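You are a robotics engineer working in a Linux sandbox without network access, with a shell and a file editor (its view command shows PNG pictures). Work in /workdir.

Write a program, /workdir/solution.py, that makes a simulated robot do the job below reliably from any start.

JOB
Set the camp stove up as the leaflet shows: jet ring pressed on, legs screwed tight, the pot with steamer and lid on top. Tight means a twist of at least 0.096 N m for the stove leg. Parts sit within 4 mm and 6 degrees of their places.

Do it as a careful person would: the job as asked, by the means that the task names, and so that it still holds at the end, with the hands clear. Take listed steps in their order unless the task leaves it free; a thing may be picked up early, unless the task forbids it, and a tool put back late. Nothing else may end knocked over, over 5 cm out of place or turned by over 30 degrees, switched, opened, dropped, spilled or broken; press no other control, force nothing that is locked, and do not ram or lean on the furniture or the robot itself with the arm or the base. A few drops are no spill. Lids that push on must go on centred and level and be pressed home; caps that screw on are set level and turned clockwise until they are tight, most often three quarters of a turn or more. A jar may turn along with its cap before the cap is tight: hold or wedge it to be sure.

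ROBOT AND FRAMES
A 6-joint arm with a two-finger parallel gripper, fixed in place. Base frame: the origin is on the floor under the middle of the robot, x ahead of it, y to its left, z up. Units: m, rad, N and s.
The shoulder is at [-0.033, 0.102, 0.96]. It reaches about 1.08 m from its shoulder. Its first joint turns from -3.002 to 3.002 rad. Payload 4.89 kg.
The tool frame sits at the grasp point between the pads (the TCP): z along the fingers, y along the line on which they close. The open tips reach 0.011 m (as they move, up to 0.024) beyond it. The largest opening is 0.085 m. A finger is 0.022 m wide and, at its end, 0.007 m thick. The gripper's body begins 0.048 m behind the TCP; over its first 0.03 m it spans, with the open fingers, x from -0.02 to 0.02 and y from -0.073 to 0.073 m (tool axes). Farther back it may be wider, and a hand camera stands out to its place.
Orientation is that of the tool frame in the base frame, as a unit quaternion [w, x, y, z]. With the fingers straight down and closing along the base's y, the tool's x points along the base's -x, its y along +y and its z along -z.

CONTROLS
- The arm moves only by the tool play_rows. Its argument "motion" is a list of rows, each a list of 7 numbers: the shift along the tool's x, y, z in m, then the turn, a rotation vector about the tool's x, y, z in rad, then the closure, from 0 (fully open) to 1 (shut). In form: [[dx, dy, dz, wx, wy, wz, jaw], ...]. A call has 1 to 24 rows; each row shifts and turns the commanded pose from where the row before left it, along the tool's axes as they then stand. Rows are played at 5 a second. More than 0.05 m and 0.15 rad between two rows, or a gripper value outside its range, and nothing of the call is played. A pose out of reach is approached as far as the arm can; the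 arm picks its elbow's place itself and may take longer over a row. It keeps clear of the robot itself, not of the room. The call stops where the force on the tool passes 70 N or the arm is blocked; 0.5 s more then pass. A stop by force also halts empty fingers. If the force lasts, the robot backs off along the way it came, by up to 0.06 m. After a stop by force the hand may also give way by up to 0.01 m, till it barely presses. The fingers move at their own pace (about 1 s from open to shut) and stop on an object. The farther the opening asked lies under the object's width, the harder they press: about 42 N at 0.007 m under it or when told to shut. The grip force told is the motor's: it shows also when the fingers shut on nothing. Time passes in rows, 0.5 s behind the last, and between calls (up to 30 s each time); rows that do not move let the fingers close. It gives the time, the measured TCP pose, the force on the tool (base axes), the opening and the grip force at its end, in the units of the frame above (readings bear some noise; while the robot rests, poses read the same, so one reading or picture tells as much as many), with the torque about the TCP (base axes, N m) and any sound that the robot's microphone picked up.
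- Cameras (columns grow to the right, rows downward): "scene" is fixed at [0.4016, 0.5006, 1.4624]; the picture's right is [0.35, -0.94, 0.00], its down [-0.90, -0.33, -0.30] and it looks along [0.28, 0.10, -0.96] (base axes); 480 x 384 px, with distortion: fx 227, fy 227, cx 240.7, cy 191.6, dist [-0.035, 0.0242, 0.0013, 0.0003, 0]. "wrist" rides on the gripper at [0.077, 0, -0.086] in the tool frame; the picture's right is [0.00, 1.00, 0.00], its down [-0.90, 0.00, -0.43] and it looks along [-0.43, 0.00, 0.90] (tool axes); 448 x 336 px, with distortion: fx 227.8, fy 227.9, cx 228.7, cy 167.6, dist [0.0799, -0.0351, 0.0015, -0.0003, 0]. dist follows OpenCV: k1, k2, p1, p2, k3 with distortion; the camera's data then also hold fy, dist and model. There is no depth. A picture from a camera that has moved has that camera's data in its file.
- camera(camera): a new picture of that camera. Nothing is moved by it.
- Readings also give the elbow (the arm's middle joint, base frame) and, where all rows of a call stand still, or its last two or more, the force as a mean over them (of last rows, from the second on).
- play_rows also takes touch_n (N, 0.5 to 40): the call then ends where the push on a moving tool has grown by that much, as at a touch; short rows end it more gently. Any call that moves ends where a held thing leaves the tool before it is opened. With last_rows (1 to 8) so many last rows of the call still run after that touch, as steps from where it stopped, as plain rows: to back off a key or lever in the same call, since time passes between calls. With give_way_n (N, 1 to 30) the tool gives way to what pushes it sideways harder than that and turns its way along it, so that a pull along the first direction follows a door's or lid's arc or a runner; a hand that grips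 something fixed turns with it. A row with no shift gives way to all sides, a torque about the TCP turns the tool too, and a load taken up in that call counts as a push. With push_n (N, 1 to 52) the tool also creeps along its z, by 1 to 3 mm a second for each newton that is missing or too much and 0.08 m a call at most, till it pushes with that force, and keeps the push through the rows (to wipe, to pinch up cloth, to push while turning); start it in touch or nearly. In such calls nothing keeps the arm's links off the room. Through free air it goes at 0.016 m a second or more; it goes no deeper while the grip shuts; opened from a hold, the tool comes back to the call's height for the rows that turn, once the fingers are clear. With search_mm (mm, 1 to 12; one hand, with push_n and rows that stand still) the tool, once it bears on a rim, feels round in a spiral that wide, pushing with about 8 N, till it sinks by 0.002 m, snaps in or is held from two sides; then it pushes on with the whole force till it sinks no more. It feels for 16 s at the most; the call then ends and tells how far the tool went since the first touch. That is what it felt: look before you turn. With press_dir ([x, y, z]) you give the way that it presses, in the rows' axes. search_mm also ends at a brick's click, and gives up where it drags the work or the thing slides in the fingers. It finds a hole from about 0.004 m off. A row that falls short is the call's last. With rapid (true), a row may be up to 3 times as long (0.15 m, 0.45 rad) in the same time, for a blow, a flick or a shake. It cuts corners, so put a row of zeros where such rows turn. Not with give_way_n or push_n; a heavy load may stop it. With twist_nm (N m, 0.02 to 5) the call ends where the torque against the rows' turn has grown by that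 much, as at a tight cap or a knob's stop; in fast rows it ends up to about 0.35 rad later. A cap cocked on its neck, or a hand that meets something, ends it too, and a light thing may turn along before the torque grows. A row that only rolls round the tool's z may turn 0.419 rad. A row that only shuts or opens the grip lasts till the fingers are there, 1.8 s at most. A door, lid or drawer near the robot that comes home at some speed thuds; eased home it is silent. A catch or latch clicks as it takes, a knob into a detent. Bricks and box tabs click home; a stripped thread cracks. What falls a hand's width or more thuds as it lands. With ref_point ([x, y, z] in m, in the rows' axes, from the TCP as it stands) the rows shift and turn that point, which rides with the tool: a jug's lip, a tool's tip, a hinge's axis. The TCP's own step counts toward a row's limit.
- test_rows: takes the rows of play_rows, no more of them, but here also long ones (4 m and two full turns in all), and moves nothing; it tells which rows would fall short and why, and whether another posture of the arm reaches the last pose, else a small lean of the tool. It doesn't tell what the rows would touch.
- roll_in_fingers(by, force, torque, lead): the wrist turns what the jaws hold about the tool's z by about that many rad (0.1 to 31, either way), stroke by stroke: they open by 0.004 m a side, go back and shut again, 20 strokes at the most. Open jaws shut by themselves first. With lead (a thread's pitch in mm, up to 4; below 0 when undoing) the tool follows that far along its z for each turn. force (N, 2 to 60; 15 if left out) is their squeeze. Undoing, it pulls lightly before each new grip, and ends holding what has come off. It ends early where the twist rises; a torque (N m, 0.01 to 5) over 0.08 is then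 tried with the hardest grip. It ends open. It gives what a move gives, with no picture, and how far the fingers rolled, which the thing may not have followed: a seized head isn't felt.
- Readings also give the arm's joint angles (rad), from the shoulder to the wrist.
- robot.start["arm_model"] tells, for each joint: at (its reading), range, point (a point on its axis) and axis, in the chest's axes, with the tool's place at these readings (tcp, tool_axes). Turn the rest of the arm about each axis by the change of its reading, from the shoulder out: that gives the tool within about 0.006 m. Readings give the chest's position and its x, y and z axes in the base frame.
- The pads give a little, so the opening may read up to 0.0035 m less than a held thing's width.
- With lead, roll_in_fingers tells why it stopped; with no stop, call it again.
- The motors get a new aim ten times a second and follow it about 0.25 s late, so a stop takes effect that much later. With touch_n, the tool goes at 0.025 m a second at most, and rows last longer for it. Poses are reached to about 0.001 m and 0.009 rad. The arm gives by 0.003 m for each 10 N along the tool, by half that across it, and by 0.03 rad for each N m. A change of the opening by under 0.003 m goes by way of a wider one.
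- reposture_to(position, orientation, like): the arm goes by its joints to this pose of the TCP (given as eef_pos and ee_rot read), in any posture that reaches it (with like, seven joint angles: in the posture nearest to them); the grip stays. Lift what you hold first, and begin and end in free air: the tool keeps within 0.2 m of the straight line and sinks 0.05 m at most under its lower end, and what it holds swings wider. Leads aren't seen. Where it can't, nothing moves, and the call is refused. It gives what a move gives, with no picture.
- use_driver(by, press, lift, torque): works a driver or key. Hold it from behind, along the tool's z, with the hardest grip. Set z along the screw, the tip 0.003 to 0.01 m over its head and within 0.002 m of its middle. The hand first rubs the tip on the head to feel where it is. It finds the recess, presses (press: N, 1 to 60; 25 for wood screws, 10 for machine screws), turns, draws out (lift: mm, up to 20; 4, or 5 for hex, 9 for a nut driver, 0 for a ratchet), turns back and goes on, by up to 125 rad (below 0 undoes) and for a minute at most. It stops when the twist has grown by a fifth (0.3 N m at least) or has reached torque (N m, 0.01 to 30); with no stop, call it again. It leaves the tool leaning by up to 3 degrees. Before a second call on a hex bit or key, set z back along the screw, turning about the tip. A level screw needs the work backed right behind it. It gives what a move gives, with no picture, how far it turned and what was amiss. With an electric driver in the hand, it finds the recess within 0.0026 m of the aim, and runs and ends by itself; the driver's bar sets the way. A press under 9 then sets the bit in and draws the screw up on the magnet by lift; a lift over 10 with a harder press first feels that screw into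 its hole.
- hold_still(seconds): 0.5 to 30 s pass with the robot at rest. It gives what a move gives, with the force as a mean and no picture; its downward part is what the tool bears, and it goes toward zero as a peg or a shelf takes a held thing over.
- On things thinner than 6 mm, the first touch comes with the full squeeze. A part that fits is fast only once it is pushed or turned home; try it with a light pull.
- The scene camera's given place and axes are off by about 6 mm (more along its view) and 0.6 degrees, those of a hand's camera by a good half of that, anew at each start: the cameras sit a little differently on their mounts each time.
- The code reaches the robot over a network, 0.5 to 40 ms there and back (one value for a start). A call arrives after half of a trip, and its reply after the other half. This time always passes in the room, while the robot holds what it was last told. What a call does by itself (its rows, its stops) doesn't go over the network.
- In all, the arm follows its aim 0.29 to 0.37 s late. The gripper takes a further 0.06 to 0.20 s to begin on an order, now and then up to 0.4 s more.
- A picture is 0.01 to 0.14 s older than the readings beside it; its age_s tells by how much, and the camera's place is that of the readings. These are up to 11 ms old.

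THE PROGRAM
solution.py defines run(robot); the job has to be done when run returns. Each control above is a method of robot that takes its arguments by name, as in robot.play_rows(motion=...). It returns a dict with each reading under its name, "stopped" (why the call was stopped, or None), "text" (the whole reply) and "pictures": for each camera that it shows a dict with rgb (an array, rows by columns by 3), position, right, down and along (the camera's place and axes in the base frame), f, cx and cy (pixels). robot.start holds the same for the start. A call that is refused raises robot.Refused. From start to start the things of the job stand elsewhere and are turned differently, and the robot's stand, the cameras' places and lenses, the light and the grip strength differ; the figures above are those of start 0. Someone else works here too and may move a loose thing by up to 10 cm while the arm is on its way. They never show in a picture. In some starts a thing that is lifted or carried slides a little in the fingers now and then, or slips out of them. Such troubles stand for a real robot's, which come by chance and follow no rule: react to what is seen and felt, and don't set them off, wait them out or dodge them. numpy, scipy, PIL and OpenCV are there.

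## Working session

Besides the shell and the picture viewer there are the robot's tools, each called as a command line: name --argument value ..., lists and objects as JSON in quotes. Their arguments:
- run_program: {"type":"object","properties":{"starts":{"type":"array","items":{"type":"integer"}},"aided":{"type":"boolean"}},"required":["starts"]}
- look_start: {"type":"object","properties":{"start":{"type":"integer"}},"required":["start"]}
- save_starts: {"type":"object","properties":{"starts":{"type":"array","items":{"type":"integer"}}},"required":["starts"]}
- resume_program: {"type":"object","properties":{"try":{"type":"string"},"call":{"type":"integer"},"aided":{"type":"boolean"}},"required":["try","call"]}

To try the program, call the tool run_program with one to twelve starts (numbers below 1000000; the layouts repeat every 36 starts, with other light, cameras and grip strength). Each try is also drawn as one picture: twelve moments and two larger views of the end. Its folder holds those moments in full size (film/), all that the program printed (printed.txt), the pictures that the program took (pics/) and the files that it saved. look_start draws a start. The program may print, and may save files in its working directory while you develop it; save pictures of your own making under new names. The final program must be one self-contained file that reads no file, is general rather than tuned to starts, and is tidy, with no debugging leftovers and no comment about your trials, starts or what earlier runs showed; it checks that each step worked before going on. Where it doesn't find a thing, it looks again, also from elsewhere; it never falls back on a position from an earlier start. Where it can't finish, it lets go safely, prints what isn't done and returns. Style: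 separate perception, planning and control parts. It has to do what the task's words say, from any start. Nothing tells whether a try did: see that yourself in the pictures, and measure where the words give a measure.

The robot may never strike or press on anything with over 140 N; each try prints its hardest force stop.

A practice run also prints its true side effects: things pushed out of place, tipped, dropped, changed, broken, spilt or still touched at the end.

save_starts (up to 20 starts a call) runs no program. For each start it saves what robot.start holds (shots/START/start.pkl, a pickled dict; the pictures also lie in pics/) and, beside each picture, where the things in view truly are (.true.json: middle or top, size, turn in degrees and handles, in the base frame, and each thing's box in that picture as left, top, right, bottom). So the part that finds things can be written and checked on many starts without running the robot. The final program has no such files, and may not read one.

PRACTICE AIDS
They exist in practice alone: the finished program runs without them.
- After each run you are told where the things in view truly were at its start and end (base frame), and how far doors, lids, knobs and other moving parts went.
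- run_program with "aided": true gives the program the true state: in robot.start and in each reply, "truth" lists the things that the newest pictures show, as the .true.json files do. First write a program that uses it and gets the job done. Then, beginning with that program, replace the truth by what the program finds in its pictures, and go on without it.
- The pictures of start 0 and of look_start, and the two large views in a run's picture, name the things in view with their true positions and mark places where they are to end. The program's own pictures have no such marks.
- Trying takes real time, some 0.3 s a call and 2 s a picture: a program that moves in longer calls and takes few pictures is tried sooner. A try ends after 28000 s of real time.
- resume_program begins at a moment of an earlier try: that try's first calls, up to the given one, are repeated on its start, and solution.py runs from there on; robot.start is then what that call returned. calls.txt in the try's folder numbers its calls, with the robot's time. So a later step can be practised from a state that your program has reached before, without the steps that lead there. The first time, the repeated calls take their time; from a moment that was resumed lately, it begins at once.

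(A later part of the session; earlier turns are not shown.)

View /workdir/runs/029_start171/film.png

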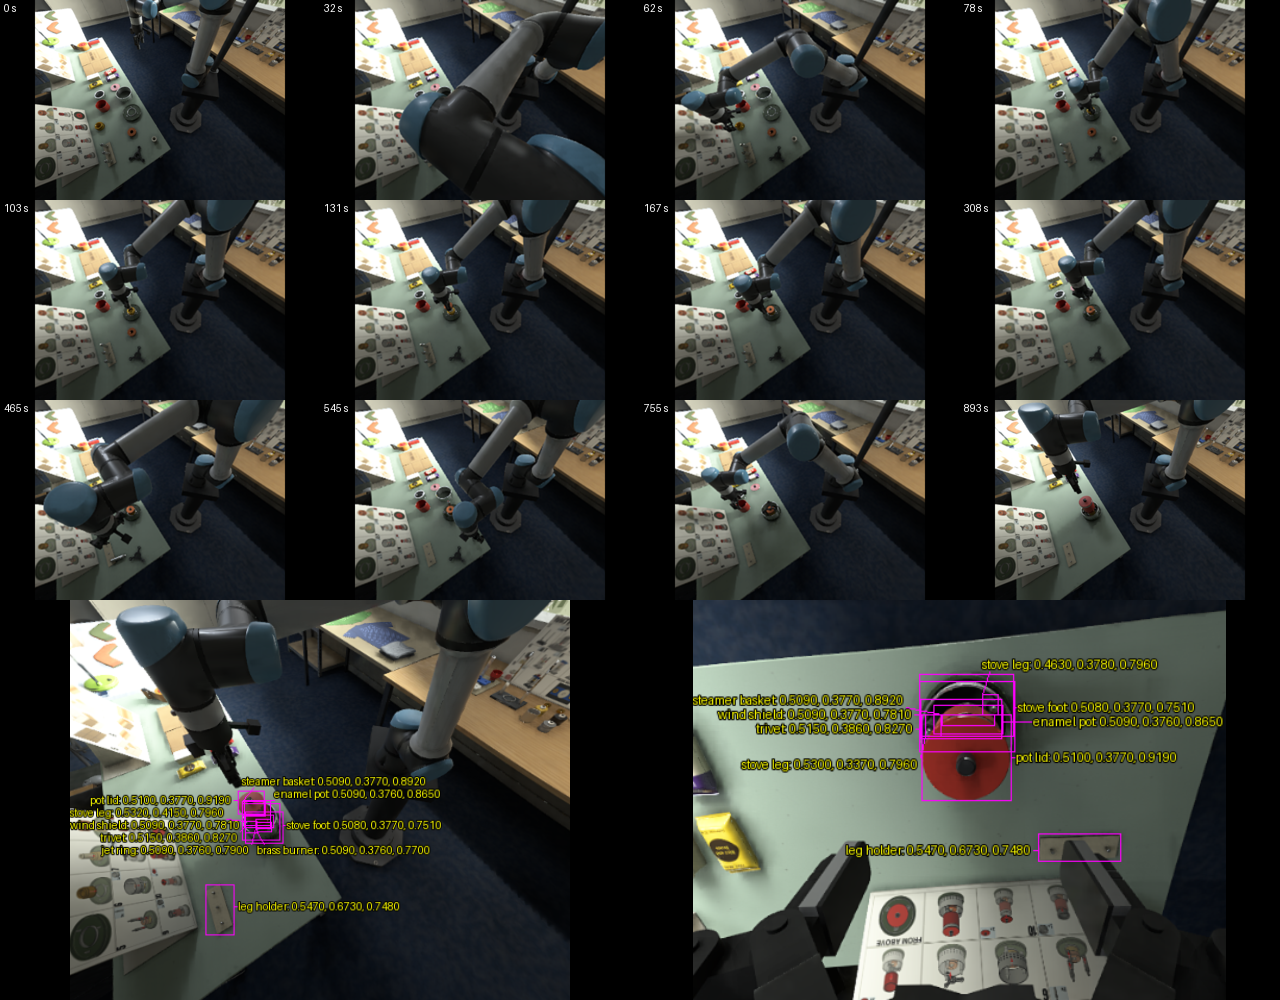

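```bash
cd /workdir; sed -n 1536,1550p solution.py; sed -n 1800,1890p solution.py; cat runs/029_start171/pics/434_wrist.json; grep -c camera runs/029_start171/calls.txt; ls runs/029_start171/pics | grep png | tr '\n' ' '; sed -n 250,275p runs/029_start171/calls.txt
```

```text
            self._play(self._still())

    def spin(self, angle, torque):
        """Screw in what stands between the fingers, or undo it if the angle is below zero.

        Returns whether the torque rose, and how far they rolled.
        """
        self._read(self._call("roll_in_fingers", by=angle, lead=float(np.sign(angle)), torque=torque))
        self._adopt_measured_pose()
        self.set_opening(self.opening, wait=False)
        return bool(self.reply["stopped"]), self.reply.get("fingers rolled", 0.0)

    def twist(self, angle):
        """Turn clockwise by a small angle; returns the torque with which that is resisted."""
        self._play(self._rows(replace(self.aim, yaw=self.aim.yaw - angle), self.ROW_SHIFT))
        """Lift the held part a little and set it down anew, until it is in the middle of its seat."""
        for _ in range(3):
            error = (self.held().p - self.place_of(seat)) * (1, 1, 0)
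            if np.linalg.norm(error) < 0.8 * MM:
                break
            self.arm.move(self.arm.aim.shifted(5 * MM * UP - error))
            self.arm.lower(self.over_seat(seat) + 4 * MM, force=3)

    def insert(self, seat):
        """Lower the held part until it sits; if it catches, feel for the way in or line up anew."""
        kind, arm = self.load.kind, self.arm
        for _ in range(3):
            self.line_up(seat)
            arm.lower(self.over_seat(seat) + 4 * MM, force=3)
            if self.over_seat(seat) > kind.slack:
                arm.feel_in()
            if kind in self.COOKWARE:
                self.centre(seat)
            if kind in (RING, LID):
                arm.lower(self.over_seat(seat) + 6 * MM, force=12 if kind is RING else 6, step=2 * MM)
            if kind is RING and "snap" not in arm.sounds and self.over_seat(seat) < 5 * MM:
                arm.lower(self.over_seat(seat) + 9 * MM, force=25, step=2 * MM)
            if not self.holds_something():
                raise Setback(f"the {kind.name} has slipped out of the fingers")
            if self.over_seat(seat) < kind.slack or kind is RING and "snap" in arm.sounds:
                return
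            arm.move(arm.aim.shifted((kind.entry + 15 * MM - self.over_seat(seat)) * UP), step=15 * MM)
        raise Setback(f"the {kind.name} does not go in")

    def let_go(self):
        """Open the fingers; the part is then a loose one until it is seen to sit."""
        part, self.load = self.held(), None
        self.scene.loose[part.kind] = part
        self.arm.set_opening(release_opening(part.kind))

    def withdraw(self, kind):
        clear = self.arm.aim.shifted(max(0.0, clear_height(self.scene.loose[kind], self.arm.aim) + 7 * MM) * UP)
        self.arm.move(clear, self.kinematics.pulled_in(clear.shifted(25 * MM * UP)), step=25 * MM)
        self.arm.set_opening(FULL_OPENING)

    def screw_tight(self, seat):
        """Run the leg down its thread, then twist it with the full grip.

        Returns whether the torque stayed up, and whether the leg went round often enough before that.
        """
        arm, axis, turned = self.arm, self.place_of(seat), 0.0
        height = axis[2] + LEG.tips + finger_reach(LEG.width)
        arm.move(Pose(np.array([*axis[:2], height]), arm.aim.yaw))
        for _ in range(4):
            for angle in (31, 10):
                stopped, rolled = arm.spin(angle, 0.13)
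                turned += rolled
                if stopped:
                    break
            middle = self.kinematics.posture(arm.aim)[0]
            upright = Pose(arm.aim.p, arm.aim.yaw)
            arm.move(upright, replace(upright, yaw=max(upright.yaw, middle - 1.0)))
            arm.set_opening(0.0)
            if arm.opening < LEG.width / 2:
                raise Setback("the leg is not on its stud")
            torques = [arm.twist(0.06) for _ in range(6)]
            while len(torques) < 12 and 0.04 < np.mean(torques[-5:]) < self.TIGHT:
                torques.append(arm.twist(0.06))
            arm.set_opening(release_opening(LEG))
            if np.mean(torques[-5:]) >= self.TIGHT:
                return True, turned > 4 * np.pi
        return False, False

    def bring_foot_within_reach(self):
        """Legs are screwed with the hand upright, so a far foot is pulled a little nearer."""
        plan = self.planner.foot_shift()
        if plan is None:
            return
        foot, (grasp, shift) = self.scene.loose[FOOT], plan
        self.hover(foot, grasp, 2 * LOOK_GAP)
        self.come_close(foot, grasp)
        if self.close_on(foot, grasp):
            self.arm.move(self.arm.aim.shifted(shift), step=5 * MM)
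            self.scene.loose[FOOT] = foot.moved(*shift[:2])
        self.arm.set_opening(approach_opening(FOOT))
        self.arm.move(self.arm.aim.shifted(0.07 * UP))
        self.arm.set_opening(FULL_OPENING, wait=False)
        if not self.eyes.update(FOOT, self.look_at(self.scene.loose[FOOT].p)):
            self.find_again(FOOT)

    # ---- checking

    def sits(self, part, seat):
        place = self.place_of(seat)
        rim_height = abs(part.p[2] - place[2]) + part.kind.radius * part.tilt
        return level_distance(part.p, place) < 3.5 * MM and rim_height < 3.2 * MM and part.tilt < ASKEW
{"position": [0.6694, 0.1616, 0.8851], "right": [-0.2534, 0.9673, -0.0012], "down": [0.8726, 0.2291, 0.4314], "along": [0.4176, 0.1083, -0.9021], "f": 227.8, "cx": 228.7, "cy": 167.6, "fy": 227.9, "dist": [0.0799, -0.0351, 0.0015, -0.0003, 0], "model": "radial", "age_s": 0.034}90
000_scene.png 000_wrist.png 002_wrist.png 005_wrist.png 007_wrist.png 009_wrist.png 012_wrist.png 014_wrist.png 017_wrist.png 019_wrist.png 021_wrist.png 024_wrist.png 026_wrist.png 029_wrist.png 031_wrist.png 034_wrist.png 036_wrist.png 039_wrist.png 042_wrist.png 046_wrist.png 055_wrist.png 060_wrist.png 066_wrist.png 068_wrist.png 073_wrist.png 083_wrist.png 087_wrist.png 093_wrist.png 096_wrist.png 100_wrist.png 111_wrist.png 115_wrist.png 122_wrist.png 124_wrist.png 129_wrist.png 139_wrist.png 145_wrist.png 164_wrist.png 167_wrist.png 171_wrist.png 180_wrist.png 185_wrist.png 204_wrist.png 206_wrist.png 210_wrist.png 224_wrist.png 226_wrist.png 229_wrist.png 231_wrist.png 233_wrist.png 253_wrist.png 255_wrist.png 257_wrist.png 259_wrist.png 261_wrist.png 264_wrist.png 268_wrist.png 276_wrist.png 281_wrist.png 301_wrist.png 303_wrist.png 307_wrist.png 314_wrist.png 318_wrist.png 325_wrist.png 327_wrist.png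 331_wrist.png 338_wrist.png 343_wrist.png 348_wrist.png 350_wrist.png 355_wrist.png 362_wrist.png 366_wrist.png 371_wrist.png 373_wrist.png 377_wrist.png 392_wrist.png 394_wrist.png 396_wrist.png 398_wrist.png 400_wrist.png 402_wrist.png 406_wrist.png 415_wrist.png 419_wrist.png 428_wrist.png 430_wrist.png 434_wrist.png 442_wrist.png 448_wrist.png 454_wrist.png 250 568.2 s play_rows
251 632.5 s roll_in_fingers
252 677.8 s roll_in_fingers
253 678.7 s play_rows
254 680.0 s play_rows
255 680.9 s play_rows
256 681.7 s play_rows
257 682.6 s play_rows
258 683.5 s play_rows
259 684.4 s play_rows
260 685.3 s play_rows
261 686.2 s play_rows
262 687.2 s play_rows
263 688.5 s play_rows
264 690.2 s play_rows
265 690.2 s camera
266 692.8 s play_rows
267 692.8 s camera
268 694.6 s play_rows
269 695.5 s play_rows
270 697.6 s play_rows
271 697.6 s camera
272 698.6 s play_rows
273 699.5 s play_rows
274 701.8 s play_rows
275 703.2 s play_rows
```

```bash
cd /workdir; cat > dev/legs_montage.py <<'E'
import sys,glob,cv2,numpy as np
tiles=[]
for d in sorted(glob.glob(sys.argv[1])):
    calls=[l.split()[-1] for l in open(d+'/calls.txt') if l.strip()]
    last=max(i for i,c in enumerate(calls) if c=='roll_in_fingers')
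    n=sum(c=='camera' for c in calls[:last])
    pics=sorted(glob.glob(d+'/pics/*_wrist.png'))[1:]
    assert len(pics)==calls.count('camera'),(d,len(pics),calls.count('camera'))
    im=cv2.imread(pics[n])[20:280,100:360]
    im=cv2.resize(im,(330,330),interpolation=cv2.INTER_CUBIC)
    cv2.putText(im,d[-3:],(5,22),0,0.7,(0,255,255),2); tiles.append(im)
cv2.imwrite(sys.argv[2],np.vstack([np.hstack(tiles[i:i+4]) for i in range(0,len(tiles),4)]))
E
python3 dev/legs_montage.py 'runs/029_*' dev/m029.png; python3 dev/legs_montage.py 'runs/028_*' dev/m028.png; grep -n "TIGHT =" solution.py; cmp solution.py runs/029_start179/solution.py && cmp solution.py runs/028_start156/solution.py && echo same
```

```text
1565:    TIGHT = 0.11  # N m; a leg counts as tight from 0.096
same
```

View /workdir/dev/m029.png

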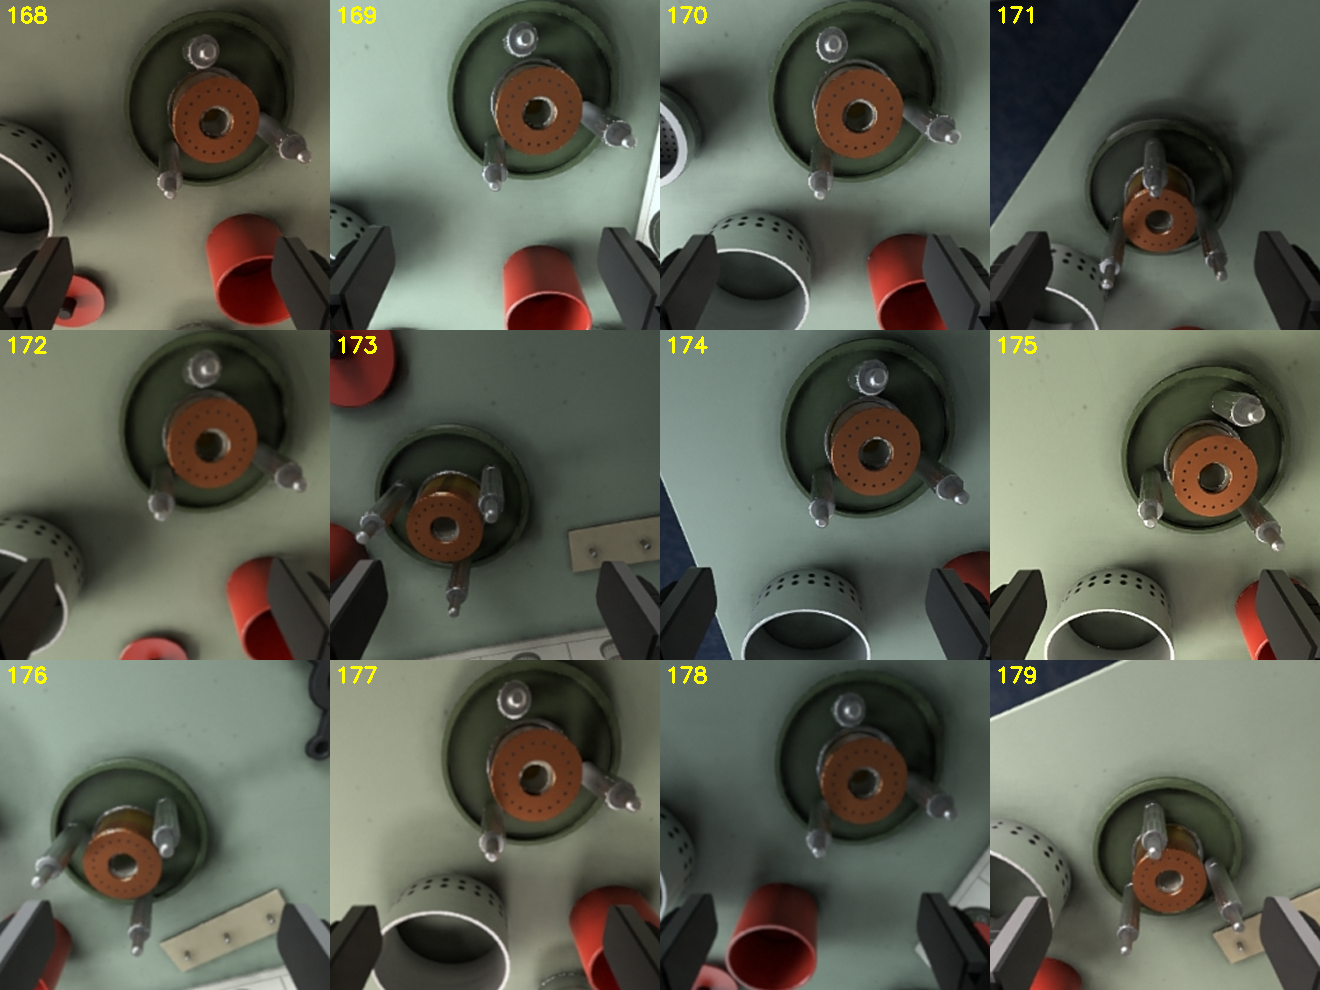

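View /workdir/dev/m028.png

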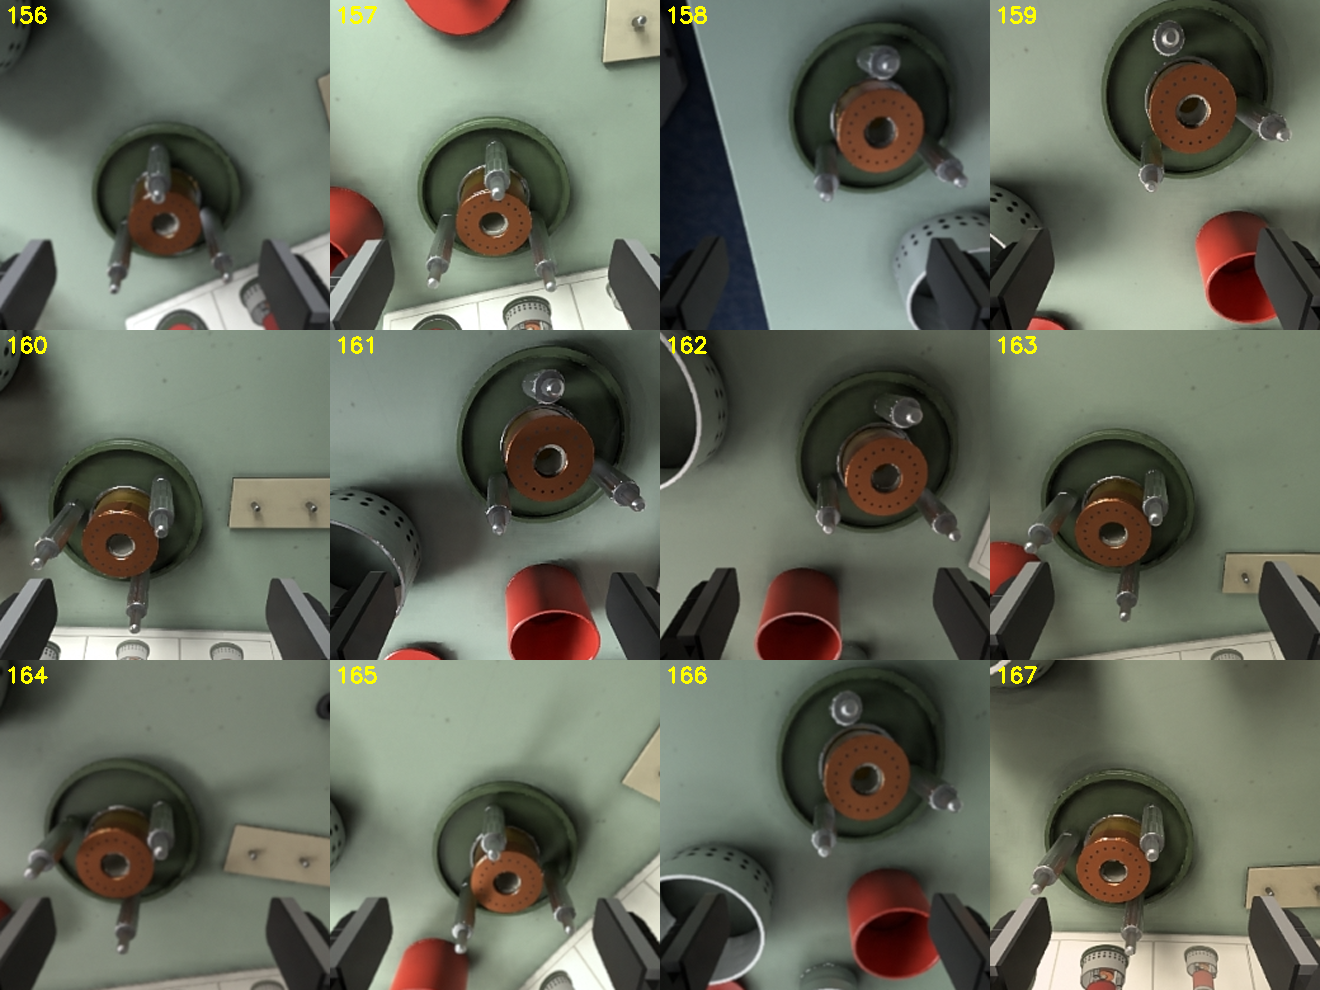

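```bash
cd /workdir; for d in runs/028_* runs/029_*; do echo "$d slips=$(grep -c 'left the tool\|slipped' $d/printed.txt) other=$(grep -v 'left the tool\|slipped\|The stove is set up' $d/printed.txt | wc -l) $(tail -1 $d/printed.txt)"; done; python3 -m py_compile solution.py && echo ok; md5sum solution.py
```

```text
runs/028_start156 slips=2 other=0 The stove is set up.
runs/028_start157 slips=0 other=0 The stove is set up.
runs/028_start158 slips=0 other=0 The stove is set up.
runs/028_start159 slips=0 other=0 The stove is set up.
runs/028_start160 slips=3 other=0 The stove is set up.
runs/028_start161 slips=1 other=0 The stove is set up.
runs/028_start162 slips=0 other=0 The stove is set up.
runs/028_start163 slips=0 other=0 The stove is set up.
runs/028_start164 slips=1 other=0 The stove is set up.
runs/028_start165 slips=0 other=0 The stove is set up.
runs/028_start166 slips=0 other=0 The stove is set up.
runs/028_start167 slips=0 other=0 The stove is set up.
runs/029_start168 slips=0 other=0 The stove is set up.
runs/029_start169 slips=1 other=0 The stove is set up.
runs/029_start170 slips=0 other=0 The stove is set up.
runs/029_start171 slips=2 other=0 The stove is set up.
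runs/029_start172 slips=2 other=0 The stove is set up.
runs/029_start173 slips=0 other=0 The stove is set up.
runs/029_start174 slips=0 other=0 The stove is set up.
runs/029_start175 slips=1 other=0 The stove is set up.
runs/029_start176 slips=0 other=0 The stove is set up.
runs/029_start177 slips=1 other=0 The stove is set up.
runs/029_start178 slips=0 other=0 The stove is set up.
runs/029_start179 slips=0 other=0 The stove is set up.
ok
f14860adb87c81b6f645ee2d3766d0b6  solution.py
```

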